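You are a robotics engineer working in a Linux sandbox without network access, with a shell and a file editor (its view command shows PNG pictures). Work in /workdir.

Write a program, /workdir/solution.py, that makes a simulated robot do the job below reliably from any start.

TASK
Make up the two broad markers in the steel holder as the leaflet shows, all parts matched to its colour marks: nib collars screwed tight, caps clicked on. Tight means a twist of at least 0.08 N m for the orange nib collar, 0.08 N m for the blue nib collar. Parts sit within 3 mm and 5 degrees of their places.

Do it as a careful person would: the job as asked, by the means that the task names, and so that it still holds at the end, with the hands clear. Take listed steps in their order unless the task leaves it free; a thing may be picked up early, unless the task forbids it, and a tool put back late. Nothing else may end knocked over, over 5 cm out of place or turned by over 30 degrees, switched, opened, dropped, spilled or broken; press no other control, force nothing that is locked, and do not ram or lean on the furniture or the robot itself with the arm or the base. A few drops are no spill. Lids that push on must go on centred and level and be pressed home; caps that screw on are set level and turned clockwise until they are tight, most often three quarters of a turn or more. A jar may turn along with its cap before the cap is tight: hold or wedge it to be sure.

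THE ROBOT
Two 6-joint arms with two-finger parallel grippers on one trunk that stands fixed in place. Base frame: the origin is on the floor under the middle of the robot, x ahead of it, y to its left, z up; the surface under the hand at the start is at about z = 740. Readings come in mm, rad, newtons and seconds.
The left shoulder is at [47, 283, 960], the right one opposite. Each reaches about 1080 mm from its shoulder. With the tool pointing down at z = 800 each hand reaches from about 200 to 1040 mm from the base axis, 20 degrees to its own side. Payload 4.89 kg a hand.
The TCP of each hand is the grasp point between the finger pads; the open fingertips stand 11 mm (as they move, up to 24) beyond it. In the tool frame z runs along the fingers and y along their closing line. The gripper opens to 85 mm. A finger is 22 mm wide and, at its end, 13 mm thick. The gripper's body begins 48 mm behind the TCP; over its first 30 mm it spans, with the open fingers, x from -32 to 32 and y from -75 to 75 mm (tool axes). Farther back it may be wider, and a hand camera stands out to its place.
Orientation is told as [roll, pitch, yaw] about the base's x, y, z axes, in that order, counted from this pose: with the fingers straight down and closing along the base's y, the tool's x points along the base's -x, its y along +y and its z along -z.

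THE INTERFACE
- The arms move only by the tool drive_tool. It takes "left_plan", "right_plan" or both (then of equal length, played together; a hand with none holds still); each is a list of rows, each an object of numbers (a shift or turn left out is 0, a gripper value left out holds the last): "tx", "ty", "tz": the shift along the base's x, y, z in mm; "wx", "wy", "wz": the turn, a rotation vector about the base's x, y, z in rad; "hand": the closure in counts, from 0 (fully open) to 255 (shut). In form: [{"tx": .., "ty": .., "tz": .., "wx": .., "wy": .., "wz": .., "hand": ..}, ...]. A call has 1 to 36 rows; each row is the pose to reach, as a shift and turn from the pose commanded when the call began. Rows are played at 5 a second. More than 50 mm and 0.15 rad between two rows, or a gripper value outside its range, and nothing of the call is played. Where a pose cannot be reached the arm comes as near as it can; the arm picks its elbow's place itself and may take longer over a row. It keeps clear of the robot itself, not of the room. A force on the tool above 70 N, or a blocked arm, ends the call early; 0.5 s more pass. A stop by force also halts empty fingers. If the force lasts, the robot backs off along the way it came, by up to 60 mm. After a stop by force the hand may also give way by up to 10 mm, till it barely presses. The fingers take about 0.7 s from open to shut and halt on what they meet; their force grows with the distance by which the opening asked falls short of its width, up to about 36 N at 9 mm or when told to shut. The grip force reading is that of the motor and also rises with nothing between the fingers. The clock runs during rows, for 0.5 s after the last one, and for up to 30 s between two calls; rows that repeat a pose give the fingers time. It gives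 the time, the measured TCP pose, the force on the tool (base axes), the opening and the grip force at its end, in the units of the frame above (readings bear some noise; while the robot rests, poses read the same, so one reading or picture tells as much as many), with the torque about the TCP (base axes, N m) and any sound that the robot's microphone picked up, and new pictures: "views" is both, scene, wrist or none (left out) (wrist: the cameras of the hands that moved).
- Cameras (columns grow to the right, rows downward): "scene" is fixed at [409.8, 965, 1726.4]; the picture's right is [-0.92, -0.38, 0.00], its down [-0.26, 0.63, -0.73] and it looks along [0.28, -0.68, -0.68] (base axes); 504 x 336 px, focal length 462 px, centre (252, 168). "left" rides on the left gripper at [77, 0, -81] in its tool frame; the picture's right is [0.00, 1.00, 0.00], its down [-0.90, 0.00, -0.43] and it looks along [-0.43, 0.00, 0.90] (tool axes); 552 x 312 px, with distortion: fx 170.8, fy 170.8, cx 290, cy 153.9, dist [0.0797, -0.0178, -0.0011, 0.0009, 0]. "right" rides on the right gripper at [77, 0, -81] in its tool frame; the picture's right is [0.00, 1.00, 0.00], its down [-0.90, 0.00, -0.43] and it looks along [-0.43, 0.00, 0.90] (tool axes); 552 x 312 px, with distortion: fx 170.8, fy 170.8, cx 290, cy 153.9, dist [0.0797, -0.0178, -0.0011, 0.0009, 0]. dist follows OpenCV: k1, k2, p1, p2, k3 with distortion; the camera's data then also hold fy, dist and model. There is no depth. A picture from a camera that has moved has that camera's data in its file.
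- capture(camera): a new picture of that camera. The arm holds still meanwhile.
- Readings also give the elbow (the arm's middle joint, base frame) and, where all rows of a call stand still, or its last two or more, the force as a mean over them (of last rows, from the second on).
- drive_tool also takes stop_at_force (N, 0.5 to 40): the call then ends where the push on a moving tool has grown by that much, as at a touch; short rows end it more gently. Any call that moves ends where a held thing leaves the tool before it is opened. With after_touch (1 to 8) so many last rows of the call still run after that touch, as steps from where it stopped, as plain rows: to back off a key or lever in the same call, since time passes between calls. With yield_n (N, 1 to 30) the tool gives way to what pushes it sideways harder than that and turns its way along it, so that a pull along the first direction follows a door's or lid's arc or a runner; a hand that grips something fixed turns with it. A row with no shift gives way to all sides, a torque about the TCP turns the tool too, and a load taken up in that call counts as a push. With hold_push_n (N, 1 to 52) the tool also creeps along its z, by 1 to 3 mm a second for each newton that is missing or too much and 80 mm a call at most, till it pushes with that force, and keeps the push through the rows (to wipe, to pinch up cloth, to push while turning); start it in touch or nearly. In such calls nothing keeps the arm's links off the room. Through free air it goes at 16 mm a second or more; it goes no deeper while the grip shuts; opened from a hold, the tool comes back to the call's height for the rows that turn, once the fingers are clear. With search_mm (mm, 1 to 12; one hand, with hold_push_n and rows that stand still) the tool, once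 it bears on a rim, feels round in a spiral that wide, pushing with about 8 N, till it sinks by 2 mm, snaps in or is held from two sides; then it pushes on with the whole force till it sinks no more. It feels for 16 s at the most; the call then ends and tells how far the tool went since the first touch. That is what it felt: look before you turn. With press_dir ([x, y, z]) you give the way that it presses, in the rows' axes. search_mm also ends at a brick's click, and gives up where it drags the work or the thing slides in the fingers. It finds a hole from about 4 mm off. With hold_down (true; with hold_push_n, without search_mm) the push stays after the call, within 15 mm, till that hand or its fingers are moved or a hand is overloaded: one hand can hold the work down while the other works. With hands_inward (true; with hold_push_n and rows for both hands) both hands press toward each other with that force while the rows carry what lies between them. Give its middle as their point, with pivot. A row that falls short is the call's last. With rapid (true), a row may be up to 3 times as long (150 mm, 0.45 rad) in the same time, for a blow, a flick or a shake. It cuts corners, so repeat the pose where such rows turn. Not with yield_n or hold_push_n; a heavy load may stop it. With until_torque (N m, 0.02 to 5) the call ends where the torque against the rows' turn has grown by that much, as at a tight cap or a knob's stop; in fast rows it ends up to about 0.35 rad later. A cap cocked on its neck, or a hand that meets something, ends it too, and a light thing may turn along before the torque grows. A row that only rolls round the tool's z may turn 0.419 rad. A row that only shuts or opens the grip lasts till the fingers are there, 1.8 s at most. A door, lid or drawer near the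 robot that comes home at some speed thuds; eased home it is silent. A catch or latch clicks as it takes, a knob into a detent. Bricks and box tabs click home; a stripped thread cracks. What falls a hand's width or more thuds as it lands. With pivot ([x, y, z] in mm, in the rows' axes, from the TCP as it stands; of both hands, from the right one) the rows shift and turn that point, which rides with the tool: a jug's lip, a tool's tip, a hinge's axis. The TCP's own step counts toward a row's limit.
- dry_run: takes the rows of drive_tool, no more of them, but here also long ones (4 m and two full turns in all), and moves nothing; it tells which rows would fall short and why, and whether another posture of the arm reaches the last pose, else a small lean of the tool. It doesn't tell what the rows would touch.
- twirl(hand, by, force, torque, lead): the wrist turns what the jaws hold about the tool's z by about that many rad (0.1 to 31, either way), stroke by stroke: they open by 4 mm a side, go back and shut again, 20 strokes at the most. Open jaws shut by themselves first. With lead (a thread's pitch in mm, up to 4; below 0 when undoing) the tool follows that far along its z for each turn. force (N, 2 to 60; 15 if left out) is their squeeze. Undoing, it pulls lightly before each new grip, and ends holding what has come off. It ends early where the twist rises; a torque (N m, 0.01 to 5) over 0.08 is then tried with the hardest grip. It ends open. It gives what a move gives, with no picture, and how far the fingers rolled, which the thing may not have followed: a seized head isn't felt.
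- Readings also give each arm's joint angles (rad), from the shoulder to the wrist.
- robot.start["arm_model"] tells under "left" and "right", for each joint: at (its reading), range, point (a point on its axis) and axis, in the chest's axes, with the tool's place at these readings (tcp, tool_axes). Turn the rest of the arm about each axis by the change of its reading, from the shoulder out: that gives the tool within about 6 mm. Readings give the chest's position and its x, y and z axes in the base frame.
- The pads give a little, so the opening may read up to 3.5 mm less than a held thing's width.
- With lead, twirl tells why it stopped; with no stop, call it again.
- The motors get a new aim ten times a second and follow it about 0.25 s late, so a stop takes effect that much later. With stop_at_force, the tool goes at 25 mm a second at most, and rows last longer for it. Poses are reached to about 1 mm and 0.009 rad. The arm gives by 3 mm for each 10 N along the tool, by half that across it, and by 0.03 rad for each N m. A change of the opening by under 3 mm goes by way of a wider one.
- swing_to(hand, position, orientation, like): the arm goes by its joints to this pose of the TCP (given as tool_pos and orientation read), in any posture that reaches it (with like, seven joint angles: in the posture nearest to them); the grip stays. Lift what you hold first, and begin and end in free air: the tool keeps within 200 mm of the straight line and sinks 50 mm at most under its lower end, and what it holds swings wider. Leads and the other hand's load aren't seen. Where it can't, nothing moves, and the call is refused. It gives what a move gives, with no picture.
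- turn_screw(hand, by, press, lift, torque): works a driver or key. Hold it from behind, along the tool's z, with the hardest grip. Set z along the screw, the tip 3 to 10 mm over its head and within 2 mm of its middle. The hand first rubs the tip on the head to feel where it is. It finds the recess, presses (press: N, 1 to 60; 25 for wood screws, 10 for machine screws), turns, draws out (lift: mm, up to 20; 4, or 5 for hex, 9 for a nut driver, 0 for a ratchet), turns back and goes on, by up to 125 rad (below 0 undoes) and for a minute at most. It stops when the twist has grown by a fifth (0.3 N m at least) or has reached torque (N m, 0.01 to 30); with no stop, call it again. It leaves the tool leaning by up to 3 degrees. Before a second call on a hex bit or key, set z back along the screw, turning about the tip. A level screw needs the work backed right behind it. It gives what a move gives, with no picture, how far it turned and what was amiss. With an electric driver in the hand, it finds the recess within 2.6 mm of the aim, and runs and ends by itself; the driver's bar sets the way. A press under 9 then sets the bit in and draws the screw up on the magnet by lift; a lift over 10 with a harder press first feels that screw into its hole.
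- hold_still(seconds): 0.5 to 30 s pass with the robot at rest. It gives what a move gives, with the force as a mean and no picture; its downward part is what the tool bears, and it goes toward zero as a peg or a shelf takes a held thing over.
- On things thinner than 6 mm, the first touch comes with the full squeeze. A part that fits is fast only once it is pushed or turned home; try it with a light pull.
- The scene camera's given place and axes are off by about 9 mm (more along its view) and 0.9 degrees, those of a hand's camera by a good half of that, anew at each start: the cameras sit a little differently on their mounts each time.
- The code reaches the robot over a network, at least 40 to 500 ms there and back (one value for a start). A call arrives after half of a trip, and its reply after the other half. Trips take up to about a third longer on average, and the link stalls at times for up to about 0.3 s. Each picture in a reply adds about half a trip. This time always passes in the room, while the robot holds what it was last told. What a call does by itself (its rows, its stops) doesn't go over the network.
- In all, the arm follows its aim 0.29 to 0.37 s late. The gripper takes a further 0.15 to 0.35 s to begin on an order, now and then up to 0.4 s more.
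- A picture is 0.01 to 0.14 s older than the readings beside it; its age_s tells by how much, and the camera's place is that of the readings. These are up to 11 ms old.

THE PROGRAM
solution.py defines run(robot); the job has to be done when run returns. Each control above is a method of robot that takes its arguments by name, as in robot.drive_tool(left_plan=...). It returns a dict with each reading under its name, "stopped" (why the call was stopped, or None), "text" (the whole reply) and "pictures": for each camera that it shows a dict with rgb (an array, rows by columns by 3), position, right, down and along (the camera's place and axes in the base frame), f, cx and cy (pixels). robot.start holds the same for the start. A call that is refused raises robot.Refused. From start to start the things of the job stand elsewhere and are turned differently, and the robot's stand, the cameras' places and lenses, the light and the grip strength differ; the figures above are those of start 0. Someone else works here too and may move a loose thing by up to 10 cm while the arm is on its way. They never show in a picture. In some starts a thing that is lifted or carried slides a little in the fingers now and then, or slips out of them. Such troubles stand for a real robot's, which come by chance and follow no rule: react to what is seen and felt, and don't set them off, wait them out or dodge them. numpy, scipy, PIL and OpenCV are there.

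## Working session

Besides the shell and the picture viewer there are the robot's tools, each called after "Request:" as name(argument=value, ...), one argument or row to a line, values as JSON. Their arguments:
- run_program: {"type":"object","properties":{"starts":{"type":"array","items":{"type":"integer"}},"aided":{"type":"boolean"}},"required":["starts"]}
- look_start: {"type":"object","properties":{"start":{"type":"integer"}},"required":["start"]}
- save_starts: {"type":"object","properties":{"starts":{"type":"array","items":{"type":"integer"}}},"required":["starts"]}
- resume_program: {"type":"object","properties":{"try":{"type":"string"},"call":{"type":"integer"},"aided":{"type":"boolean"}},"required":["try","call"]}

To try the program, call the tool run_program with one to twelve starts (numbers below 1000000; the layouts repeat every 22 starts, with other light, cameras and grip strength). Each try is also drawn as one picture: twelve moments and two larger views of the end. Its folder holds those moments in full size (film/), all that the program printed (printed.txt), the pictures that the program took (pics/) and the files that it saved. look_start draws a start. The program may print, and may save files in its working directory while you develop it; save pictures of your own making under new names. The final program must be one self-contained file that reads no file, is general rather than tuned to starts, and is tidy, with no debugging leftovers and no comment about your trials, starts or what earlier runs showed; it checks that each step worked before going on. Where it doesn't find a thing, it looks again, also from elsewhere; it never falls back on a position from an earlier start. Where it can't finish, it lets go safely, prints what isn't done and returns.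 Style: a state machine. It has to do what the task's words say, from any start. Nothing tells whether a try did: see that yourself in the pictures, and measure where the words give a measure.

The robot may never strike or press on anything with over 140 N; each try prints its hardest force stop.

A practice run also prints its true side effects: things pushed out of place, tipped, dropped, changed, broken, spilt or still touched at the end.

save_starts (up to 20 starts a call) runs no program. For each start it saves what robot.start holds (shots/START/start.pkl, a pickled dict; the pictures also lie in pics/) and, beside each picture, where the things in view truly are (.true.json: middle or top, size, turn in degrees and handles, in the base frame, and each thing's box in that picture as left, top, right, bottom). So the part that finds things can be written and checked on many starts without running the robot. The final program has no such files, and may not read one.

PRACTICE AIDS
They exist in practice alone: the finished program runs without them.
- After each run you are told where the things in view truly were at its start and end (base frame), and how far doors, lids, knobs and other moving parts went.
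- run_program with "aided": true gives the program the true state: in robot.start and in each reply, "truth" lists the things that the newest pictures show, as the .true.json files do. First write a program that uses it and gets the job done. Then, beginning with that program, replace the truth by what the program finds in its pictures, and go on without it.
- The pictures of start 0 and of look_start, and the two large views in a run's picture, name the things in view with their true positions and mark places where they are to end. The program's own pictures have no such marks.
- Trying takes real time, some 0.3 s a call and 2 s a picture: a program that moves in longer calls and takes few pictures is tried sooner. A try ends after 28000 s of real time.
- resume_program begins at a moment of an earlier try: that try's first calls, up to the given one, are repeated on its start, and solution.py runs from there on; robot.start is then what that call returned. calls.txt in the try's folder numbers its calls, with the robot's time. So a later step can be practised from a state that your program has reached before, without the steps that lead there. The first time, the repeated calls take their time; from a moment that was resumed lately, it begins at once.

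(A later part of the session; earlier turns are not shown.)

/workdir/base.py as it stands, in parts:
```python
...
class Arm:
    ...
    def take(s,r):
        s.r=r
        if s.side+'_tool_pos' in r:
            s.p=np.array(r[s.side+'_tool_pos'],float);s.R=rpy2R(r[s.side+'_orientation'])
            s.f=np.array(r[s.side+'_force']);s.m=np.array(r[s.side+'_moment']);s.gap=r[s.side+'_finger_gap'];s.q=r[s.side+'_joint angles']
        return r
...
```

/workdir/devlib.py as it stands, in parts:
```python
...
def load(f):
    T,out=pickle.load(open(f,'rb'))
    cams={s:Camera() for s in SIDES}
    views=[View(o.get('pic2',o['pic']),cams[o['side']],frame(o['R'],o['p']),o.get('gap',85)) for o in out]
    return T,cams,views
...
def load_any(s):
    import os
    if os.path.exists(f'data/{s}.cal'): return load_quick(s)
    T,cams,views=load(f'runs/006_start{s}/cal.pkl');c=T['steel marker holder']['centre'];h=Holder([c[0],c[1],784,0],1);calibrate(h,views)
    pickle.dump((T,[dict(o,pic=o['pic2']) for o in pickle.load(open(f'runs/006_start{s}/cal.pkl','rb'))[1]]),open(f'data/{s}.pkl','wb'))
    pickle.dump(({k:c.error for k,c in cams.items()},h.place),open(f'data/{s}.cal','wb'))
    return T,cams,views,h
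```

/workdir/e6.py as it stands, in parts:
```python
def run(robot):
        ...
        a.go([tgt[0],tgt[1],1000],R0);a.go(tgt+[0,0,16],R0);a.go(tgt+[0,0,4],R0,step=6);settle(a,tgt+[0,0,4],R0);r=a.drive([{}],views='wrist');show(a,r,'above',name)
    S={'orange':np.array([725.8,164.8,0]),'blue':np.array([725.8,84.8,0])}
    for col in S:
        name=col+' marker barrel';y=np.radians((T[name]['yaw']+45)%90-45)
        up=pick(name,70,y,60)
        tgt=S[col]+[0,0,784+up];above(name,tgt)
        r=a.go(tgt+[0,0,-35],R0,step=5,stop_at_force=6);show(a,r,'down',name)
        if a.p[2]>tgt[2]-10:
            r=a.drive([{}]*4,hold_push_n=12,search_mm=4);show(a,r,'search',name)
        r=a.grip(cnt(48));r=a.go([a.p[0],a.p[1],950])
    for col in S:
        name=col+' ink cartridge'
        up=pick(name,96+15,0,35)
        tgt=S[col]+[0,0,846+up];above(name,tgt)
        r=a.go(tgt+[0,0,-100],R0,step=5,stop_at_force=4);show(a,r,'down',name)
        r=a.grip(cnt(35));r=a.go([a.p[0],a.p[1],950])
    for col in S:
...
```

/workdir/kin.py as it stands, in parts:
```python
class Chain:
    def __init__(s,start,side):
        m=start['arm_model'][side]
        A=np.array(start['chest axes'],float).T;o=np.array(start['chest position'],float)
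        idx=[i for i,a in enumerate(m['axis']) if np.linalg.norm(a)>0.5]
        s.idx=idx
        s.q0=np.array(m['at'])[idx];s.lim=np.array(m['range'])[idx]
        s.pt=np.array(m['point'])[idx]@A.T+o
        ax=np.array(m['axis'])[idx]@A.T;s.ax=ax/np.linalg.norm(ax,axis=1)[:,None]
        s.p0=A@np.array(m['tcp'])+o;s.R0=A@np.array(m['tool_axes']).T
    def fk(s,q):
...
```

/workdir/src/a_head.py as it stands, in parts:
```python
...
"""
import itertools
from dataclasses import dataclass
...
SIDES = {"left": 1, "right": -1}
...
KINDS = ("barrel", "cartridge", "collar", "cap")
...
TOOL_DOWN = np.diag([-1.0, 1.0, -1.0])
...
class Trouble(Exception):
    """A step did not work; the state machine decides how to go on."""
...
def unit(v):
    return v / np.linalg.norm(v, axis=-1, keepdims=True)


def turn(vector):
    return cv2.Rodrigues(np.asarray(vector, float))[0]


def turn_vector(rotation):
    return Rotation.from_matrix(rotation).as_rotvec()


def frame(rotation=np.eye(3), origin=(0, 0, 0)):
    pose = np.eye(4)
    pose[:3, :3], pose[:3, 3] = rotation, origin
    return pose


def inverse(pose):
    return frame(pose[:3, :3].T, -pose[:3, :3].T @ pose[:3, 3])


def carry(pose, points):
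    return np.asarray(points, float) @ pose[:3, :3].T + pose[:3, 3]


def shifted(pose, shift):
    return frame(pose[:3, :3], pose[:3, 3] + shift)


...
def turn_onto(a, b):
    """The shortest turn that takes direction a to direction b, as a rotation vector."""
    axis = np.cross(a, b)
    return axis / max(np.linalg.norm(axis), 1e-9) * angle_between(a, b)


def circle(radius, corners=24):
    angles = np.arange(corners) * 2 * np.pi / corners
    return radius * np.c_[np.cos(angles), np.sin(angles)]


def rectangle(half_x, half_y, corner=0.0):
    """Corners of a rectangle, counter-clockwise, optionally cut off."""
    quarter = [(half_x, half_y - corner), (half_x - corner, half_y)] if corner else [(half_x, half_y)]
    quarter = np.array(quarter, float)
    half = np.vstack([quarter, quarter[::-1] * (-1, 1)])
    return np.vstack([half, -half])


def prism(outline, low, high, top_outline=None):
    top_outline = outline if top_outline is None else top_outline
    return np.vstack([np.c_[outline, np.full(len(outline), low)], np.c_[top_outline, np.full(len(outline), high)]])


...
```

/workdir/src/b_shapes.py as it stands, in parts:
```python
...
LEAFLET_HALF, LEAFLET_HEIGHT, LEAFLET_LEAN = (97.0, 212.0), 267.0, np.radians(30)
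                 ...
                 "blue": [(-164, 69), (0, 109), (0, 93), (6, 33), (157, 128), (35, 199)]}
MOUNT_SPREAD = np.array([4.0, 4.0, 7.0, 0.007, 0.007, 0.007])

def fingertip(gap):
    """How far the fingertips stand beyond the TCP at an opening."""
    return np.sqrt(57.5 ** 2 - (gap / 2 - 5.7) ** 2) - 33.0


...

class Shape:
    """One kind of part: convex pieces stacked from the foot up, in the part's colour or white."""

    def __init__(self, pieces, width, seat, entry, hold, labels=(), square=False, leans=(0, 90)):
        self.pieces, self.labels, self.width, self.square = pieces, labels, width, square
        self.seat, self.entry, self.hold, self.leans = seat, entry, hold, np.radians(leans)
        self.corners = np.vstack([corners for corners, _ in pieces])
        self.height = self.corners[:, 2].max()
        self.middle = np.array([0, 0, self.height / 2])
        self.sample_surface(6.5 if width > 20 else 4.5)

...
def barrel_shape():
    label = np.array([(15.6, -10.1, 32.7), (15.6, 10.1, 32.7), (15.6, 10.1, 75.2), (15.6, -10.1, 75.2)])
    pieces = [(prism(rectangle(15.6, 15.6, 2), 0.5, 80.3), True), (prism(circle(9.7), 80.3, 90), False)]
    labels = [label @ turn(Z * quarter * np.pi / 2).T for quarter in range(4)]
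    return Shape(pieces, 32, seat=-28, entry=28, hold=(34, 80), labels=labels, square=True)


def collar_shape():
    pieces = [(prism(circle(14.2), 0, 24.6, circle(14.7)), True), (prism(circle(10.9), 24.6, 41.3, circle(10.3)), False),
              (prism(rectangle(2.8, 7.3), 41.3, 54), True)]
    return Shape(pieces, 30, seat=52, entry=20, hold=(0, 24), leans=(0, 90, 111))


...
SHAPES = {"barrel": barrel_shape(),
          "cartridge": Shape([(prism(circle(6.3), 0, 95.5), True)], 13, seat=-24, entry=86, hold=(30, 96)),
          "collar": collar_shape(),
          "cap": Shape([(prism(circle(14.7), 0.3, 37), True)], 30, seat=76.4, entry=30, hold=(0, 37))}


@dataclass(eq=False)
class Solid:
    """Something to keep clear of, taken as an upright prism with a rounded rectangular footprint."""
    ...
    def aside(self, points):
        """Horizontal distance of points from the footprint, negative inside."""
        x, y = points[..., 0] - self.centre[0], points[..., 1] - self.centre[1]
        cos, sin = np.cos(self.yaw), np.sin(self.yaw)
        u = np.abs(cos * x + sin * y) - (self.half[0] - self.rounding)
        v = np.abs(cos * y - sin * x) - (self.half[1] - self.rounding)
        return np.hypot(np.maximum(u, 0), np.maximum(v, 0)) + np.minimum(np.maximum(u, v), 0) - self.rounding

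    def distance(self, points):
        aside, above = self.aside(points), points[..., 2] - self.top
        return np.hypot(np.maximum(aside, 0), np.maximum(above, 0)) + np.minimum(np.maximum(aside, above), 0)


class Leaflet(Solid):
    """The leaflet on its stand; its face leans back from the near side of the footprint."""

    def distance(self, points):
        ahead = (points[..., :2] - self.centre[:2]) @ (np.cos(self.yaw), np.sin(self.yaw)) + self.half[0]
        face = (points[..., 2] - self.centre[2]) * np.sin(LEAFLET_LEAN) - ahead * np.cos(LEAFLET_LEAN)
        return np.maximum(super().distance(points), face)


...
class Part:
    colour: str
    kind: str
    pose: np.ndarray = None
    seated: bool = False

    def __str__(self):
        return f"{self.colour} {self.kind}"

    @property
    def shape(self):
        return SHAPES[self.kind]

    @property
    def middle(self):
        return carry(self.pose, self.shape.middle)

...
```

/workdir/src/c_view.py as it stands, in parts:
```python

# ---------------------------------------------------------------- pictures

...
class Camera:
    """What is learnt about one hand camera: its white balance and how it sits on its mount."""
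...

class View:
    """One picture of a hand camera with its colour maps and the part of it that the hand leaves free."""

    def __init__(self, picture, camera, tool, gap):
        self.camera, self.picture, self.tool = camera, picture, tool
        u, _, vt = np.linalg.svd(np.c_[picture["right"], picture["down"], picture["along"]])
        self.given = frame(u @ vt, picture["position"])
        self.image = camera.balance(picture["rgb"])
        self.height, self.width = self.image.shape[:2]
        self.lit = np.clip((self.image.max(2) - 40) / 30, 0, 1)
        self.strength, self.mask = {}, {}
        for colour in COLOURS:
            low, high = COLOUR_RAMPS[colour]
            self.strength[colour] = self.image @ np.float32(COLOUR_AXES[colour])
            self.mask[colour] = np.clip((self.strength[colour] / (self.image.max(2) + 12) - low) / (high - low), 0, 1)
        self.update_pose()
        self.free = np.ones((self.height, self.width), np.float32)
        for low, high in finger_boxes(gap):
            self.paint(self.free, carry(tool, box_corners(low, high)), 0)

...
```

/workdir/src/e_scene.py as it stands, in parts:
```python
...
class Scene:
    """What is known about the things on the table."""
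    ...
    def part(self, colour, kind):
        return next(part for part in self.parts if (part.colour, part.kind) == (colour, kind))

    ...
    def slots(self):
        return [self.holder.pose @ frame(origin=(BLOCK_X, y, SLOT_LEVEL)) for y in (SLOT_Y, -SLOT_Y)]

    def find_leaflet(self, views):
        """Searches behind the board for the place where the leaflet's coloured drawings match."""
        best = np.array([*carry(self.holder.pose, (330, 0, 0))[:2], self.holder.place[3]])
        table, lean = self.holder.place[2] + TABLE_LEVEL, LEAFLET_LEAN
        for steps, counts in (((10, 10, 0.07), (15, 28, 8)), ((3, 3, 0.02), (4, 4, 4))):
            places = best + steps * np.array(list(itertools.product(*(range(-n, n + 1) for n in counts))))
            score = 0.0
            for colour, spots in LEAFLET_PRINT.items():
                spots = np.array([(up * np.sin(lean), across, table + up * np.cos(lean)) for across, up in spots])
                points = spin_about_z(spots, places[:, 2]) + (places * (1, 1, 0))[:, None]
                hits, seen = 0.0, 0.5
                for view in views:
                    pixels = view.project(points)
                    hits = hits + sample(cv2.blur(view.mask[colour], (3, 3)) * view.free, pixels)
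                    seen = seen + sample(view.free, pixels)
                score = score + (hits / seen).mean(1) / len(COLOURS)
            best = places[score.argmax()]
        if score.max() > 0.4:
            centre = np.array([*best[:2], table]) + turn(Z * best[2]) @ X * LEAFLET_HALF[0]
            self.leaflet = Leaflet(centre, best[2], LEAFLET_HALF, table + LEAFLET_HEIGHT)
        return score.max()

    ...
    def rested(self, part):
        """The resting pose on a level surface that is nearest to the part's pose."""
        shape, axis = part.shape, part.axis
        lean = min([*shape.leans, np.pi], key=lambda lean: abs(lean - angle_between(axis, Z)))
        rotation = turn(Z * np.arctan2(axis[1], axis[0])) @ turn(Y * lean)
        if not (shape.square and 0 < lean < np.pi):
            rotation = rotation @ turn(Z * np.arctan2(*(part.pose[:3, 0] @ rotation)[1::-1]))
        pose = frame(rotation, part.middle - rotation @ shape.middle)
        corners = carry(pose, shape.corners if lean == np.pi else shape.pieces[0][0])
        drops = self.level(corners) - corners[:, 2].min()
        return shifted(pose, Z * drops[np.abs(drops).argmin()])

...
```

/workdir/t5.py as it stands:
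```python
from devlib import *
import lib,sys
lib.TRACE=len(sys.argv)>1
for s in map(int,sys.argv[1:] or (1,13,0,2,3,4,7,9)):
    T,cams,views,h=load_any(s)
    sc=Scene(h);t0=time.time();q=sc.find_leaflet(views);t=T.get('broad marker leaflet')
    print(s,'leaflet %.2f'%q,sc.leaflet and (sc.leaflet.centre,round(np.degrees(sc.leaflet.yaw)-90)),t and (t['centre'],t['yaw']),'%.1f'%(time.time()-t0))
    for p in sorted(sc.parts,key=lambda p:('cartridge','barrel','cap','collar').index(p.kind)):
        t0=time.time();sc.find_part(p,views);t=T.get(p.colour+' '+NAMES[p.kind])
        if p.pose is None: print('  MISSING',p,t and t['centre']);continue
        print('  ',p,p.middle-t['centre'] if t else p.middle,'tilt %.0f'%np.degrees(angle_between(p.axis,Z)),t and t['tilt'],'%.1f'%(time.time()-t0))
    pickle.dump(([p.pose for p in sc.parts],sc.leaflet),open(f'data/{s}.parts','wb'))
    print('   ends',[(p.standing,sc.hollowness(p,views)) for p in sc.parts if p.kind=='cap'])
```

```bash
cd /workdir
python3 - <<'EOF'
s=open('src/b_shapes.py').read()
s=s.replace("prism(rectangle(15.6, 15.6, 2), 0.5, 80.3)","prism(rectangle(15.6, 15.6, 2), OUTLINE_INSET, 80.3)").replace("prism(circle(14.2), 0, 24.6, circle(14.7))","prism(circle(14.2), OUTLINE_INSET, 24.6, circle(14.7))").replace("prism(circle(6.3), 0, 95.5)","prism(circle(6.3), OUTLINE_INSET, 95.5)").replace("prism(circle(14.7), 0.3, 37)","prism(circle(14.7), OUTLINE_INSET, 37)")
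s=s.replace("MOUNT_SPREAD =","OUTLINE_INSET = 0.4  # the colour seems to end this far inside a part's surface\nMOUNT_SPREAD =")
s=s.replace('''

class Leaflet(Solid):''','''
    def cover(self, points, margin):
        """The height at which points would keep a margin from the solid."""
        return np.where(self.aside(points) < margin, self.top + margin, 0)


class Leaflet(Solid):''')
a=s.index("    def distance(self, points):\n        ahead");b=s.index("@dataclass(eq=False)\nclass Part")
s=s[:a]+'''    def face_height(self, points):
        ahead = (points[..., :2] - self.centre[:2]) @ (np.cos(self.yaw), np.sin(self.yaw)) + self.half[0]
        return self.centre[2] + ahead / np.tan(LEAFLET_LEAN)

    def distance(self, points):
        return np.maximum(super().distance(points), (points[..., 2] - self.face_height(points)) * np.sin(LEAFLET_LEAN))

    def cover(self, points, margin):
        return np.minimum(super().cover(points, margin), self.face_height(points) + margin / np.sin(LEAFLET_LEAN))


'''+s[b:]
s=s.replace('''

class Shape:''','''

BODY_BOXES = [((-32, -40, -80), (32, 40, -48)), ((-66, -42, -150), (42, 42, -80)), ((42, -24, -125), (100, 24, -66))]


def hand_spheres(opening, closed):
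    """Centres and radii of spheres that cover the hand while it closes from one opening to another."""
    tip, inner = fingertip(closed), opening / 2
    finger = [((-11, inner, tip - 38), (11, inner + 13, tip), 6, 0), ((-14, inner + 7, tip - 58), (14, inner + 28, tip - 42), 10, 4),
              ((-16, 40, -85), (16, 58 + opening / 7, tip - 62), 14, 5)]
    boxes = finger + [((low[0], -high[1], low[2]), (high[0], -low[1], high[2]), *rest) for low, high, *rest in finger]
    spheres = []
    for low, high, spacing, radius in boxes + [(np.add(low, 4), np.add(high, -4), 19, 8) for low, high in BODY_BOXES]:
        grid = np.array(list(itertools.product(*(np.linspace(a, b, 2 + int((b - a) / spacing)) for a, b in zip(low, high)))))
        shell = grid[(np.isclose(grid, low) | np.isclose(grid, high)).any(1)]
        spheres.append(np.c_[shell, np.full(len(shell), radius)])
    return np.vstack(spheres)


class Shape:''',1)
s=s.replace("    seated: bool = False\n","    seated: bool = False\n    last_place: np.ndarray = None\n    first_view: int = 0\n")
open('src/b_shapes.py','w').write(s)
s=open('src/e_scene.py').read()
s=s.replace("drops = self.level(corners) - corners[:, 2].min()","drops = self.level(corners) + OUTLINE_INSET - corners[:, 2].min()")
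open('src/e_scene.py','w').write(s)
EOF
cat > src/f_arm.py <<'EOF'


# ---------------------------------------------------------------- the arms

ROW_SHIFT, ROW_TURN, ROWS_PER_CALL = 42.0, 0.12, 34
ROLL_LIMIT, REACH_RESERVE = 2.9, 4.0


def tool_pose(position, yaw=0.0, lean=(0, 0, 0)):
    return frame(turn(lean) @ turn(Z * yaw) @ TOOL_DOWN, position)


def lean_and_yaw(tool):
    lean = turn_onto(-Z, tool[:3, 2])
    return lean, turn_vector(turn(-lean) @ tool[:3, :3] @ TOOL_DOWN)[2]


def blend(start, end, share):
    rotation = turn(turn_vector(end[:3, :3] @ start[:3, :3].T) * share) @ start[:3, :3]
    return frame(rotation, start[:3, 3] + share * (end[:3, 3] - start[:3, 3]))


def apart(start, end):
    """The distance and the angle between two poses."""
    return np.linalg.norm(end[:3, 3] - start[:3, 3]), np.linalg.norm(turn_vector(end[:3, :3] @ start[:3, :3].T))


def paced(poses, speed=1.0):
    """One pose for each row along a chain of poses, starting and ending gently."""
    efforts = [max(shift / ROW_SHIFT, angle / ROW_TURN) + 1e-9 for shift, angle in map(apart, poses, poses[1:])]
    marks = np.r_[0, np.cumsum(efforts)]
    for count in itertools.count(1):
        rates = np.minimum(speed, np.minimum(0.4 * np.arange(1, count + 1), 0.2 * np.arange(count, 0, -1)))
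        if rates.sum() >= marks[-1]:
            break
    places = np.interp(np.cumsum(rates) / rates.sum() * marks[-1], marks, np.arange(len(poses)))
    firsts = np.minimum(places.astype(int), len(poses) - 2)
    return [blend(poses[first], poses[first + 1], place - first) for first, place in zip(firsts, places)]


def arched(heights):
    """The lowest profile over the given heights that has no dips."""
    heights = np.maximum(heights, np.maximum(np.r_[heights[1:], heights[-1]], np.r_[heights[0], heights[:-1]]))
    return np.minimum(np.maximum.accumulate(heights), np.maximum.accumulate(heights[::-1])[::-1])


class Arm:
    """One arm: its readings, its geometry and its moves."""

    def __init__(self, robot, side):
        self.robot, self.side, self.sign, self.camera = robot, side, SIDES[side], Camera()
        start, model = robot.start, robot.start["arm_model"][side]
        chest = frame(np.array(start["chest axes"]).T, start["chest position"])
        self.shoulder, _, _, elbow, forearm_end, knuckle, _ = carry(chest, model["point"])
        tcp, across, along = carry(chest, model["tcp"]), chest[:3, :3] @ model["axis"][1], chest[:3, :3] @ model["tool_axes"][2]
        self.hand_length = (tcp - knuckle) @ along
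        self.wrist_length = np.linalg.norm(tcp - self.hand_length * along - knuckle)
        self.offset = (knuckle - self.shoulder) @ across
        self.upper, self.lower = (np.linalg.norm(np.cross(link, across)) for link in (elbow - self.shoulder, forearm_end - elbow))
        self.mount, self.bias, self.loaded = None, np.eye(4), False
        self.read(start)
        self.aim = self.pose
        self.home = tool_pose((520, 470 * self.sign, 1010))

    def read(self, reply):
        rotation = Rotation.from_euler("xyz", reply[self.side + "_orientation"]).as_matrix() @ TOOL_DOWN
        self.reading = frame(rotation, reply[self.side + "_tool_pos"])
        self.force, self.gap = np.array(reply[self.side + "_force"]), reply[self.side + "_finger_gap"]
        return reply

    @property
    def pose(self):
        return self.reading @ self.bias

    def view(self, reply=None):
        """A picture of the hand camera. Its place tells the tool's pose more finely than the readings do."""
        reply = self.read(reply) if reply else self.send([np.eye(4)], relative=True, views="wrist")
        picture = reply["pictures"][self.side]
        if self.mount is None:
            self.mount = inverse(self.reading) @ camera_pose(picture)
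        self.bias = inverse(self.reading) @ camera_pose(picture) @ inverse(self.mount)
        return View(picture, self.camera, self.pose, self.gap)

    def posture(self, tools):
        """For an array of tool poses: the reach to spare, the last joint's angle, and spheres round the links."""
        along = tools[..., :3, 2]
        wrist = tools[..., :3, 3] - self.hand_length * along
        x, y, _ = np.moveaxis(wrist - self.shoulder, -1, 0)
        heading = np.arctan2(y, x) - np.arcsin(np.clip(self.offset / np.hypot(x, y), -1, 1))
        across = np.stack([-np.sin(heading), np.cos(heading), 0 * heading], -1)
        link = np.cross(along, across)
        singular = np.linalg.norm(link, axis=-1) < 0.35
        link = unit(link + 1e-9)
        knuckle = wrist - self.wrist_length * link
        end = knuckle - self.offset * across
        span = np.linalg.norm(end - self.shoulder, axis=-1, keepdims=True)
        outward = (end - self.shoulder) / span
        forward = (self.upper ** 2 - self.lower ** 2 + span ** 2) / (2 * span)
        elbow = self.shoulder + forward * outward + np.sqrt(np.maximum(self.upper ** 2 - forward ** 2, 0)) * np.cross(outward, across)
        centres = [wrist + 70 * along, wrist, wrist - 40 * along, (wrist + knuckle) / 2, knuckle, knuckle - 30 * link, (knuckle + end) / 2]
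        centres += [end + share * (elbow - end) for share in np.arange(6) / 8]
        spare = np.where(singular, -1.0, self.upper + self.lower - REACH_RESERVE - span[..., 0])
        roll = np.arctan2((tools[..., :3, 1] * link).sum(-1), -(tools[..., :3, 0] * link).sum(-1))
        return spare, roll, np.stack(centres, -2)

    def reaches(self, tools):
        spare, roll, _ = self.posture(tools)
        return (spare > 0) & (np.abs(roll) < ROLL_LIMIT)

    def row(self, start, pose):
        move = np.r_[pose[:3, 3] - start[:3, 3], turn_vector(pose[:3, :3] @ start[:3, :3].T)]
        return dict(zip(("tx", "ty", "tz", "wx", "wy", "wz"), map(float, move)))

    def send(self, poses, opening=None, relative=False, **options):
        """One call of drive_tool. Relative poses are corrections that leave the aim as it is."""
        rows = [self.row(np.eye(4) if relative else self.aim, pose) for pose in poses]
        if opening is not None:
            rows[0]["hand"] = int(np.clip((85.2 - opening) / 0.3347, 0, 255))
        reply = self.read(self.robot.drive_tool(**{self.side + "_plan": rows}, **options))
        if reply["stopped"] or "hold_push_n" in options or "out of reach" in reply["text"]:
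            self.aim = self.pose
        elif not relative:
            self.aim = poses[-1]
        if self.loaded and self.gap < 5:
            raise Trouble("the part left the fingers")
        return reply

    def follow(self, poses, opening=None, **options):
        """Plays one pose per row, in as many calls as it takes; returns why it was stopped, if it was."""
        while poses:
            within = [apart(self.aim, pose)[1] < 1.9 for pose in poses[:ROWS_PER_CALL]]
            count = within.index(False) if False in within else len(within)
            reply = self.send(poses[:count] + poses[count - 1:count], opening, **options)
            if reply["stopped"] or "out of reach" in reply["text"]:
                return reply["stopped"] or "out of reach"
            poses = poses[count:]
        return None

    def move(self, *legs, opening=None, speed=1.0):
        """Moves along chains of poses, slowing down between one chain and the next."""
        poses, start = [], self.aim
        for leg in legs:
            poses += paced([start, *leg], speed)
            start = poses[-1]
        stopped = self.follow(poses, opening)
        if stopped:
            raise Trouble(f"the {self.side} arm was stopped: {stopped}")

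    def feel(self, target, force, speed=0.12):
        """Moves straight to a pose until something resists; tells whether it touched."""
        return bool(self.follow(paced([self.aim, target], speed), stop_at_force=force))

    def settle(self, target):
        """Corrects the last millimetre by the readings."""
        self.move([target], speed=0.25)
        for _ in range(6):
            shift, rotation = target[:3, 3] - self.pose[:3, 3], turn_vector(target[:3, :3] @ self.pose[:3, :3].T)
            if np.linalg.norm(shift[:2]) < 0.45 and abs(shift[2]) < 1.0 and np.linalg.norm(rotation) < 0.008:
                break
            self.send([frame(turn(0.7 * rotation), 0.7 * shift)] * 2, relative=True)

    def relieve(self):
        """Backs off upward until the tool no longer presses."""
        for _ in range(4):
            if self.force[2] < 2.0:
                break
            self.send([frame(origin=Z * min(0.3 * self.force[2], 8))] * 3, relative=True)
        self.aim = self.pose

    def grip(self, opening):
        self.loaded = self.loaded and opening == 0
        self.send([np.eye(4)], opening, relative=True)

    def route(self, goal, solids, spheres, margin=16.0):
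        """A chain of poses from above the present pose to above the goal that clears all solids, or None."""
        start = self.aim
        nest = np.array([620.0, 230.0 * self.sign, max(start[2, 3], goal[2, 3])])
        detour = [start, frame(start[:3, :3], nest), frame(goal[:3, :3], nest), goal]
        for keys, extra_turn in itertools.product(([start, goal], detour), (0, 1)):
            poses = []
            for first, last in zip(keys, keys[1:]):
                (lean, yaw), (last_lean, last_yaw) = lean_and_yaw(first), lean_and_yaw(last)
                swing = (last_yaw - yaw + np.pi) % (2 * np.pi) - np.pi
                swing -= extra_turn * 2 * np.pi * np.sign(swing) * (abs(swing) > 1e-6)
                steps = 2 + int(max(apart(first, last)[0] / 15, (abs(swing) + np.linalg.norm(last_lean - lean)) / 0.1))
                poses += [tool_pose(first[:3, 3] + share * (last - first)[:3, 3], yaw + share * swing, lean + share * (last_lean - lean))
                          for share in np.linspace(0, 1, steps)]
            poses = np.array(poses)
            centres, radii = self.body(poses, spheres)
            lifts = np.max([(solid.cover(centres, radii + margin) - centres[..., 2]).max(1) for solid in solids], 0)
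            poses[:, 2, 3] = arched(poses[:, 2, 3] + np.maximum(lifts, 0))
            spare, roll, _ = self.posture(poses)
            if spare.min() > -2 and np.abs(roll[1:]).max() < ROLL_LIMIT + 0.1 and np.abs(np.diff(roll)).max() < 1:
                return list(poses)
        return None

    def body(self, tools, spheres):
        """Centres and radii of the spheres of the hand and the links at each of the tool poses."""
        links = self.posture(tools)[2]
        hand = spheres[:, :3] @ np.swapaxes(tools[:, :3, :3], 1, 2) + tools[:, None, :3, 3]
        return np.concatenate([hand, links], 1), np.r_[spheres[:, 3], np.full(links.shape[1], 52.0)]

    def clearance(self, tools, spheres, solids):
        """The least distance between the arm and the solids at each of the tool poses, up to 30 mm."""
        centres, radii = self.body(tools, spheres)
        least, lowest = np.full(len(tools), 30.0), (centres[..., 2] - radii).min(0)
        for solid in solids:
            low = lowest < solid.top + 30
            if low.any():
                least = np.minimum(least, (solid.distance(centres[:, low]) - radii[low]).min(1))
        return least
EOF
cat > src/g_plan.py <<'EOF'


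# ---------------------------------------------------------------- planning

OPENING_SPARE, LEAST_CLEARANCE, STEEPEST_LEAN, LEG_COST = 14.0, 2.4, np.radians(78), 4.0


@functools.cache
def grips_for(kind):
    """Ways to hold a kind of part across its axis: its poses in the tool's frame, and a cost for each."""
    shape = SHAPES[kind]
    tip, stations = fingertip(shape.width), np.arange(shape.hold[0] + 0.5, shape.hold[1], 1.0)
    grips, costs = [], []
    for degrees in range(-165, 181, 15):
        rotation = turn(Y * np.radians(180 - degrees))
        depths = (0,) if degrees % 180 == 0 else (-5, -2, 1, 4, 7, 10, 14, 19)
        for depth, height in itertools.product(depths, np.arange(shape.hold[0] - 2, shape.hold[1] + 3, 5 if depths[0] else 2)):
            grip = frame(rotation, Z * (tip - depth) - rotation @ Z * height)
            line = carry(grip, stations[:, None] * Z)
            inside = np.min([11 - np.abs(line[:, 0]), tip - line[:, 2], line[:, 2] - tip + 37], 0)
            surface = carry(grip, shape.points)
            crowded = any(((surface > np.add(low, -4)) & (surface < np.add(high, 4))).all(1).any() for low, high in BODY_BOXES)
            length, bite = (inside > 0).sum(), inside.max()
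            if length >= 7 and bite > 2 and not crowded:
                grips.append(grip)
                costs.append((max(24 - length, 0) / 9) ** 2 + (max(8 - bite, 0) / 4) ** 2)
    return np.array(grips), np.array(costs)


def line_up(tool, grip, pose, square):
    """The tool pose near the given one at which a part held with this grip lies in the pose."""
    held = tool @ grip
    rotation = turn(turn_onto(held[:3, 2], pose[:3, 2])) @ held[:3, :3]
    if square:
        spin = np.arctan2(*(rotation[:, 0] @ pose[:3, :3])[1::-1])
        rotation = rotation @ turn(-Z * ((spin + np.pi / 4) % (np.pi / 2) - np.pi / 4))
    return frame(rotation, pose[:3, 3]) @ inverse(grip)


class Site:
    """A pose of a part, with the cost for each arm and grip to take it there or leave it there.

    Costs start as lower bounds; the clearance is added only for the grips that the search asks about."""

    def __init__(self, pose, shape, grips, arms, solids, lift):
        self.pose, self.arms, self.solids = pose, arms, solids
        self.spheres = hand_spheres(shape.width + OPENING_SPARE, shape.width)
        if shape.square:
            spins = np.arange(4) * np.pi / 2
        elif abs(pose[2, 2]) > 0.99:
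            spins = np.arange(24) * np.pi / 12
        else:
            spins = np.arctan2(pose[2, 1], pose[2, 0]) + np.array([0, np.pi])
        self.tools = np.array([pose @ frame(turn(Z * spin)) for spin in spins]) @ np.linalg.inv(grips)[:, None]
        lean = np.arccos(np.clip(-self.tools[..., 2, 2], -1, 1))
        tips = self.tools[..., 2, 3] + fingertip(shape.width) * self.tools[..., 2, 2] - 11 * np.abs(self.tools[..., 2, 0])
        floor = max(solid.top for solid in solids if solid.aside(carry(pose, shape.middle)) < 0 and solid.top < pose[2, 3] + 1)
        usable = (lean < STEEPEST_LEAN) & (np.abs(self.tools[..., 2, 1]) < 0.26) & (tips > floor + LEAST_CLEARANCE)
        raised = self.tools.copy()
        raised[..., 2, 3] += lift
        self.costs = []
        for arm in arms:
            spare, roll, _ = arm.posture(self.tools)
            spare = np.minimum(spare, arm.posture(raised)[0])
            cost = (lean / 0.8) ** 2 + (np.maximum(25 - spare, 0) / 20) ** 2 + 0.05 * roll ** 2 + np.maximum(np.abs(roll) - 2.3, 0) * 2
            self.costs.append(np.where(usable & (spare > 0) & (np.abs(roll) < ROLL_LIMIT), cost, np.inf))
        self.costs = np.array(self.costs)
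        self.least, self.checked = self.costs.min(2), np.zeros((len(arms), len(grips)), bool)

    def check(self, arm, grip):
        costs = self.costs[arm, grip]
        possible = np.isfinite(costs)
        clearance = self.arms[arm].clearance(self.tools[grip, possible], self.spheres, self.solids)
        costs[possible] += np.where(clearance > LEAST_CLEARANCE, 3 / np.maximum(clearance - 1.4, 1), np.inf)
        self.least[arm, grip], self.checked[arm, grip] = costs.min(), True

    def tool(self, arm, grip):
        return self.tools[grip, self.costs[arm, grip].argmin()]


@dataclass
class Leg:
    """One move of a part from where it is to its seat, or to a resting place on the way."""
    arm: Arm
    grip: np.ndarray
    take: np.ndarray
    leave: np.ndarray
    rest: np.ndarray
    cost: float


def cheapest_chain(first, rests, last, grip_costs):
    """The cheapest way from the first site to the last by up to two rests, as (cost, hops).

    Each hop is an arm, a grip and the site that it leads to. With no last site any rest will do."""
    tables = np.array([site.least for site in rests]).reshape(-1, *first.least.shape)
    onward = [last.least if last else tables.min(0, initial=np.inf)]
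    choices = [None if last else tables.argmin(0)]
    for _ in range(2 if rests and last else 0):
        totals = tables + (tables + onward[-1] + grip_costs + LEG_COST).min((1, 2))[:, None, None]
        onward.append(totals.min(0))
        choices.append(totals.argmin(0))
    totals = [(first.least + table + grip_costs).min() for table in onward]
    hops, site = [], first
    for level in range(int(np.argmin(totals)), -1, -1):
        arm, grip = np.unravel_index((site.least + onward[level] + grip_costs).argmin(), site.least.shape)
        site = last if choices[level] is None else rests[choices[level][arm, grip]]
        hops.append((arm, grip, site))
    return min(totals), hops


class Planner:
    """Chooses the arm, the grip and, where one grip won't do, the resting places for a part."""

    def __init__(self, scene, arms):
        self.scene, self.arms = scene, arms

    def resting_poses(self, part):
        scene, shape = self.scene, part.shape
        places = itertools.product(range(-60, 131, 15), [y for y in range(-390, 391, 15) if not 178 < abs(y) < 285])
        places = carry(scene.holder.pose, [(x, y, 0) for x, y in places])
        places[:, 2] = scene.level(places)
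        room = np.min([solid.aside(places) for solid in scene.solids([part])[2:]], 0)
        poses = scene.slots() if part.kind == "cartridge" else []
        poses = [pose for pose in poses if all(other is part or other.pose is None or apart(other.pose, pose)[0] > 20 for other in scene.parts)]
        for arm in self.arms:
            merit = np.minimum(room, 110) - 0.2 * np.linalg.norm(places[:, :2] - (700, 170 * arm.sign), axis=1)
            place = places[np.where(room > shape.height / 2 + 12, merit, -np.inf).argmax()]
            stands = [] if part.kind == "cartridge" else [(0, 0), (np.pi / 4, 0)][:1 + shape.square]
            for yaw, lean in stands + [(yaw, np.pi / 2) for yaw in np.arange(8) * np.pi / 4]:
                rotation = turn(Z * yaw) @ turn(Y * lean)
                poses.append(frame(rotation, place + (shape.width / 2 * Z - rotation @ shape.middle if lean else 0)))
        return poses

    def plan(self, part, to_seat=True, holding=None):
        """The next leg for a part, or None. holding is the arm and the grip if the part is in a hand."""
        shape, solids = part.shape, self.scene.solids([part])
        grips, grip_costs = grips_for(part.kind)
        if holding:
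            grips, grip_costs = np.r_[[holding[1]], grips], np.r_[0, grip_costs]
        first = Site(part.pose, shape, grips, self.arms, solids, 70)
        if holding:
            first.least[:], first.checked[:] = np.inf, True
            first.least[self.arms.index(holding[0]), 0] = 0
        last = Site(self.scene.release_pose(part), shape, grips, self.arms, self.scene.round_seat(part), shape.entry + 20) if to_seat else None
        cost, hops = self.search(first, [], last, grip_costs) if last else (np.inf, [])
        if cost > LEG_COST + 3:
            rests = [Site(pose, shape, grips, self.arms, solids, 70) for pose in self.resting_poses(part)]
            cost, hops = self.search(first, rests, last, grip_costs)
        if not np.isfinite(cost):
            return None
        arm, grip, site = hops[0]
        return Leg(self.arms[arm], grips[grip], first.tool(arm, grip), site.tool(arm, grip), None if site is last else site.pose, cost)

    @staticmethod
    def search(first, rests, last, grip_costs):
        while True:
            cost, hops = cheapest_chain(first, rests, last, grip_costs)
            starts = [first] + [site for _, _, site in hops]
            pending = [(site, arm, grip) for start, (arm, grip, end) in zip(starts, hops) for site in (start, end) if not site.checked[arm, grip]]
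            if not pending or not np.isfinite(cost):
                return cost, hops
            for site, arm, grip in pending:
                if not site.checked[arm, grip]:
                    site.check(arm, grip)
EOF
python3 - <<'EOF'
s=open('/workdir/src/a_head.py').read()
s=s.replace("import itertools","import functools\nimport itertools");open('/workdir/src/a_head.py','w').write(s)
s=open('/workdir/src/c_view.py').read()
s=s.replace('''        u, _, vt = np.linalg.svd(np.c_[picture["right"], picture["down"], picture["along"]])
        self.given = frame(u @ vt, picture["position"])
''','''        self.given = camera_pose(picture)
''').replace('''class View:''','''def camera_pose(picture):
    u, _, vt = np.linalg.svd(np.c_[picture["right"], picture["down"], picture["along"]])
    return frame(u @ vt, picture["position"])


class View:''')
open('/workdir/src/c_view.py','w').write(s)
s=open('/workdir/src/e_scene.py').read()
s=s.replace('''    def find_leaflet(''','''    def seat(self, part):
        """Where the part belongs: in its socket, or on the axis of the barrel that stands there."""
        seat, barrel = self.holder.seat(part.colour, part.kind), self.part(part.colour, "barrel")
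        if barrel.seated:
            seat[:2, 3] = barrel.pose[:2, 3]
        return seat

    def release_pose(self, part):
        """Where the fingers can let go; a cartridge slides the last bit into its barrel by itself."""
        return shifted(self.seat(part), Z * 16 * (part.kind == "cartridge"))

    def round_seat(self, part):
        """The solids round a part's seat, with what is built there cut off where the part will cover it."""
        stack = [other for other in self.parts if other.colour == part.colour and other.seated and other is not part]
        solids = self.solids(stack + [part])
        if stack:
            solids.append(stack[0].solid())
            if part.kind != "cartridge":
                solids[-1].top = self.seat(part)[2, 3]
        return solids

    def find_leaflet(''')
open('/workdir/src/e_scene.py','w').write(s)
EOF
./build.sh
cat >> devlib.py <<'EOF'
class FakeRobot:
    def __init__(s,k=0): s.start=pickle.load(open(f'shots/{k}/start.pkl','rb'))
def describe(leg):
    if leg is None: return 'NO PLAN'
    f=lambda T:'lean %.0f az %.0f yaw %.0f z %.0f'%(np.degrees(np.linalg.norm(lean_and_yaw(T)[0])),np.degrees(np.arctan2(T[1,2],T[0,2])) if T[2,2]>-.999 else 0,np.degrees(lean_and_yaw(T)[1]),T[2,3])
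    return '%s cost %.1f take[%s] leave[%s] %s'%(leg.arm.side,leg.cost,f(leg.take),f(leg.leave),'SEAT' if leg.rest is None else 'rest %s ax %s'%(leg.rest[:3,3].round(),leg.rest[:3,2].round(1)))
EOF
cat > t7.py <<'EOF'
from devlib import *
import sys
rb=FakeRobot();arms=[Arm(rb,s) for s in SIDES]
a=arms[0];print(a.hand_length,a.wrist_length,a.offset,a.upper,a.lower,len(hand_spheres(46,32)),[len(grips_for(k)[0]) for k in KINDS])
for s in map(int,sys.argv[1:] or (1,13,0,2,3,4,7,9)):
    T,cams,views,h=load_any(s);sc=Scene(h);poses,sc.leaflet=pickle.load(open(f'data/{s}.parts','rb'))
    for p,q in zip(sc.parts,poses): p.pose=q
    pl=Planner(sc,arms);print(s)
    for p in sc.parts:
        for k in range(4):
            t0=time.time();leg=pl.plan(p)
            if leg is None or leg.cost>2 or k: print('  ',p,p.middle.round(),describe(leg),'%.1fs'%(time.time()-t0))
            if leg is None or leg.rest is None: break
            p.pose=leg.rest
        p.pose=sc.seat(p);p.seated=True
EOF
python3 t7.py
```

```text
242.0009400001504 99.94076857251922 -133.96626143459844 425.0339126167504 391.99560446329644 704 [1446, 2017, 838, 1313]
1
   blue collar [935.  44. 767.] left cost 2.2 take[lean 15 az -10 yaw -10 z 771] leave[lean 15 az -0 yaw -0 z 867] SEAT 0.9s
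13
   orange barrel [ 880. -286.  755.] right cost 3.1 take[lean 45 az 89 yaw -91 z 769] leave[lean 45 az -0 yaw -0 z 832] SEAT 1.4s
   orange collar [917. 115. 775.] left cost 2.2 take[lean 15 az 35 yaw 35 z 779] leave[lean 15 az -0 yaw -0 z 867] SEAT 1.0s
   blue cap [915. 279. 755.] left cost 3.9 take[lean 53 az -96 yaw 84 z 767] leave[lean 45 az -0 yaw -0 z 892] SEAT 0.7s
0
   orange barrel [ 719. -226.  755.] right cost 3.1 take[lean 45 az 80 yaw -100 z 769] leave[lean 45 az -0 yaw -0 z 831] SEAT 1.1s
   blue collar [917. -32. 767.] right cost 2.2 take[lean 15 az 2 yaw 2 z 771] leave[lean 15 az -0 yaw -0 z 867] SEAT 1.0s
   orange cap [795. 116. 766.] left cost 2.2 take[lean 15 az -172 yaw -172 z 785] leave[lean 15 az -0 yaw -0 z 897] SEAT 7.0s
2
   blue collar [787. -39. 775.] right cost 2.4 take[lean 15 az -178 yaw 2 z 781] leave[lean 15 az 180 yaw -0 z 869] SEAT 1.9s
   orange cap [600. -83. 755.] right cost 4.8 take[lean 15 az 174 yaw -6 z 774] leave[lean 75 az -0 yaw -0 z 884] SEAT 1.1s
3
   blue barrel [956. 113. 756.] left cost 8.5 take[lean 15 az 8 yaw 8 z 774] leave[lean 15 az 0 yaw 0 z 775] rest [651. 260. 756.] ax [1. 0. 0.] 5.4s
   blue barrel [696. 260. 756.] left cost 3.1 take[lean 45 az 180 yaw 0 z 770] leave[lean 45 az -0 yaw -0 z 832] SEAT 0.5s
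   blue cap [ 917. -200.  755.] right cost 8.4 take[lean 0 az 0 yaw 0 z 771] leave[lean 0 az 0 yaw -0 z 772] rest [ 677. -310.  755.] ax [1. 0. 0.] 4.2s
   blue cap [ 695. -310.  755.] right cost 3.3 take[lean 30 az -180 yaw -0 z 772] leave[lean 60 az -0 yaw -0 z 893] SEAT 0.5s
4
   orange barrel [ 757. -242.  755.] right cost 3.1 take[lean 45 az 88 yaw -92 z 769] leave[lean 45 az -0 yaw -0 z 832] SEAT 1.4s
   orange collar [711. 360. 755.] left cost 4.3 take[lean 36 az -96 yaw 84 z 770] leave[lean 60 az -0 yaw -0 z 862] SEAT 0.3s
   blue collar [932. 136. 775.] left cost 2.2 take[lean 15 az 1 yaw 1 z 779] leave[lean 15 az -0 yaw -0 z 867] SEAT 0.7s
7
   blue collar [1009. -228.  752.] right cost 11.8 take[lean 24 az -12 yaw -12 z 776] leave[lean 45 az -0 yaw 0 z 770] rest [ 688. -360.  754.] ax [1. 0. 0.] 2.2s
   blue collar [ 715. -360.  754.] right cost 4.4 take[lean 30 az -180 yaw -0 z 769] leave[lean 60 az -0 yaw -0 z 862] SEAT 0.2s
   blue cap [856. 177. 756.] left cost 3.7 take[lean 55 az -94 yaw 86 z 767] leave[lean 45 az -0 yaw -0 z 892] SEAT 0.6s
9
   blue barrel [964.  78. 755.] left cost 9.3 take[lean 30 az 9 yaw 9 z 772] leave[lean 30 az -45 yaw -45 z 772] rest [ 633. -279.  756.] ax [ 0.7 -0.7  0. ] 6.7s
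   blue barrel [ 665. -311.  756.] right cost 3.0 take[lean 45 az 135 yaw -45 z 769] leave[lean 45 az 90 yaw 90 z 831] SEAT 0.9s
   orange collar [877. 271. 755.] left cost 4.6 take[lean 50 az -62 yaw 118 z 769] leave[lean 60 az -0 yaw -0 z 862] SEAT 0.3s
```

```bash
cd /workdir && grep -E "^(down|push|twirl|bottom|done|pull|search)" runs/010_start5/printed.txt | cut -c1-330 | sed -n 5,22p; echo ...;  grep -E "^(down|push|twirl|bottom|done|pull|search)" runs/010_start5/printed.txt | cut -c1-250 | tail -19 | head -10
```

```text
down [726.8 165.4 873.3] f [-0.1  0.4  1.5] m [-0.02 -0.01  0.02] gap 30.1 ([727.0, 165.0, 873.0], -34.0, 0) ["stopped in row 6 (left hand): the force on the tool changed by as much as was asked; the commanded pose now lies on the row's line, as far along as the tool got"]
bottom at 846.0
push [726.7 164.6 873.1] f [-0.7  0.   7.3] m [-0.03  0.07 -0.01] gap 30.1 ([727.0, 165.0, 873.0], -34.0, 0) []
bottom at 845.8000000000001
twirl [726.2 164.7 867.8] f [ 0.9  0.9 -0.1] m [0.02 0.   0.06] gap 44.9 ([726.0, 165.0, 866.0], -33.0, 0) ['fingers rolled: 6.283', 'strokes: 4']
twirl [726.  165.2 866.3] f [-0.6  0.1  0.6] m [ 0.04 -0.03 -0.02] gap 44.9 ([726.0, 165.0, 863.0], -31.0, 0) ['fingers rolled: 6.283', 'strokes: 4']
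twirl [725.8 165.2 866.4] f [ 0.4  0.  -0.3] m [-0.03  0.    0.02] gap 44.9 ([726.0, 165.0, 863.0], -33.0, 0) ['fingers rolled: 0.017', 'strokes: 2', 'stopped: the twist at the wrist rose to the torque asked for']
twirl [725.8 165.  866.6] f [0.1 0.8 0. ] m [ 0.   -0.01  0.02] gap 44.4 ([726.0, 165.0, 863.0], -33.0, 0) ['fingers rolled: 0.0', 'strokes: 2', 'stopped: the twist at the wrist rose to the torque asked for']
twirl [725.9 165.  866.7] f [-0.3  0.3  0.9] m [-0.02  0.   -0.01] gap 43.6 ([727.0, 165.0, 863.0], -33.0, 0) ['fingers rolled: 0.017', 'strokes: 2', 'stopped: the twist at the wrist rose to the torque asked for']
twirl [725.8 165.2 866.8] f [-0.4  0.3  0.2] m [-0.02  0.   -0.01] gap 44.9 ([727.0, 165.0, 863.0], -33.0, 0) ['fingers rolled: 0.0', 'strokes: 2', 'stopped: the twist at the wrist rose to the torque asked for']
done [725.5 165.8 981.5] f [ 0.8 -0.2  0.6] m [-0.03 -0.02  0.  ] gap 48.8 ([727.0, 165.0, 863.0], -36.0, 0) []
down [726.2  84.9 869.3] f [-0.8  0.6  0.8] m [ 0.06  0.04 -0.01] gap 30.2 ([726.0, 85.0, 868.0], -60.0, 0) ["stopped in row 7 (left hand): the force on the tool changed by as much as was asked; the commanded pose now lies on the row's line, as far along as the tool got"]
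bottom at 841.0999999999999
push [726.1  84.8 869.2] f [-1.9  0.2  9. ] m [0.12 0.12 0.01] gap 30.2 ([726.0, 85.0, 868.0], -60.0, 0) []
bottom at 841.0
twirl [725.5  84.2 867.2] f [-0.2  0.1  0.5] m [-0.01  0.01  0.05] gap 45.0 ([726.0, 85.0, 866.0], -60.0, 0) ['fingers rolled: 6.283', 'strokes: 4']
twirl [724.2  85.  866. ] f [-0.1 -0.1 -0.3] m [ 0.02 -0.01 -0.02] gap 45.0 ([726.0, 85.0, 863.0], -58.0, 0) ['fingers rolled: 6.283', 'strokes: 4']
twirl [724.1  85.1 866.2] f [ 0.7 -0.6  0.6] m [-0.01  0.01  0.03] gap 45.0 ([726.0, 85.0, 863.0], -59.0, 0) ['fingers rolled: 0.0', 'strokes: 2', 'stopped: the twist at the wrist rose to the torque asked for']
...
down [725.7  85.  897.7] f [-1.7 -0.1  1.1] m [0.04 0.02 0.02] gap 29.7 ([726.0, 85.0, 880.0], 107.0, 1) ["stopped in row 11 (left hand): the force on the tool changed by as much as was asked; the commanded pose now lies on the row's line, as far alo
bottom at 861.6
push5 [726.5  85.2 897.7] f [0.1 0.3 5.4] m [0.05 0.07 0.04] gap 29.7 ([727.0, 85.0, 880.0], 107.0, 1) []
bottom at 861.6
push10 [726.7  85.  897.2] f [-0.6 -0.6  8.9] m [0.02 0.04 0.01] gap 29.7 ([727.0, 85.0, 880.0], 107.0, 1) []
bottom at 861.1
push15 [726.2  84.8 896.4] f [-3.5  0.8 14.4] m [0.12 0.25 0.02] gap 29.7 ([727.0, 85.0, 879.0], 107.0, 1) ['heard: snap']
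bottom at 860.3
push20 [726.2  84.6 896.4] f [-6.1  1.  20. ] m [0.13 0.29 0.04] gap 29.7 ([727.0, 84.0, 879.0], 107.0, 1) []
bottom at 860.3
```

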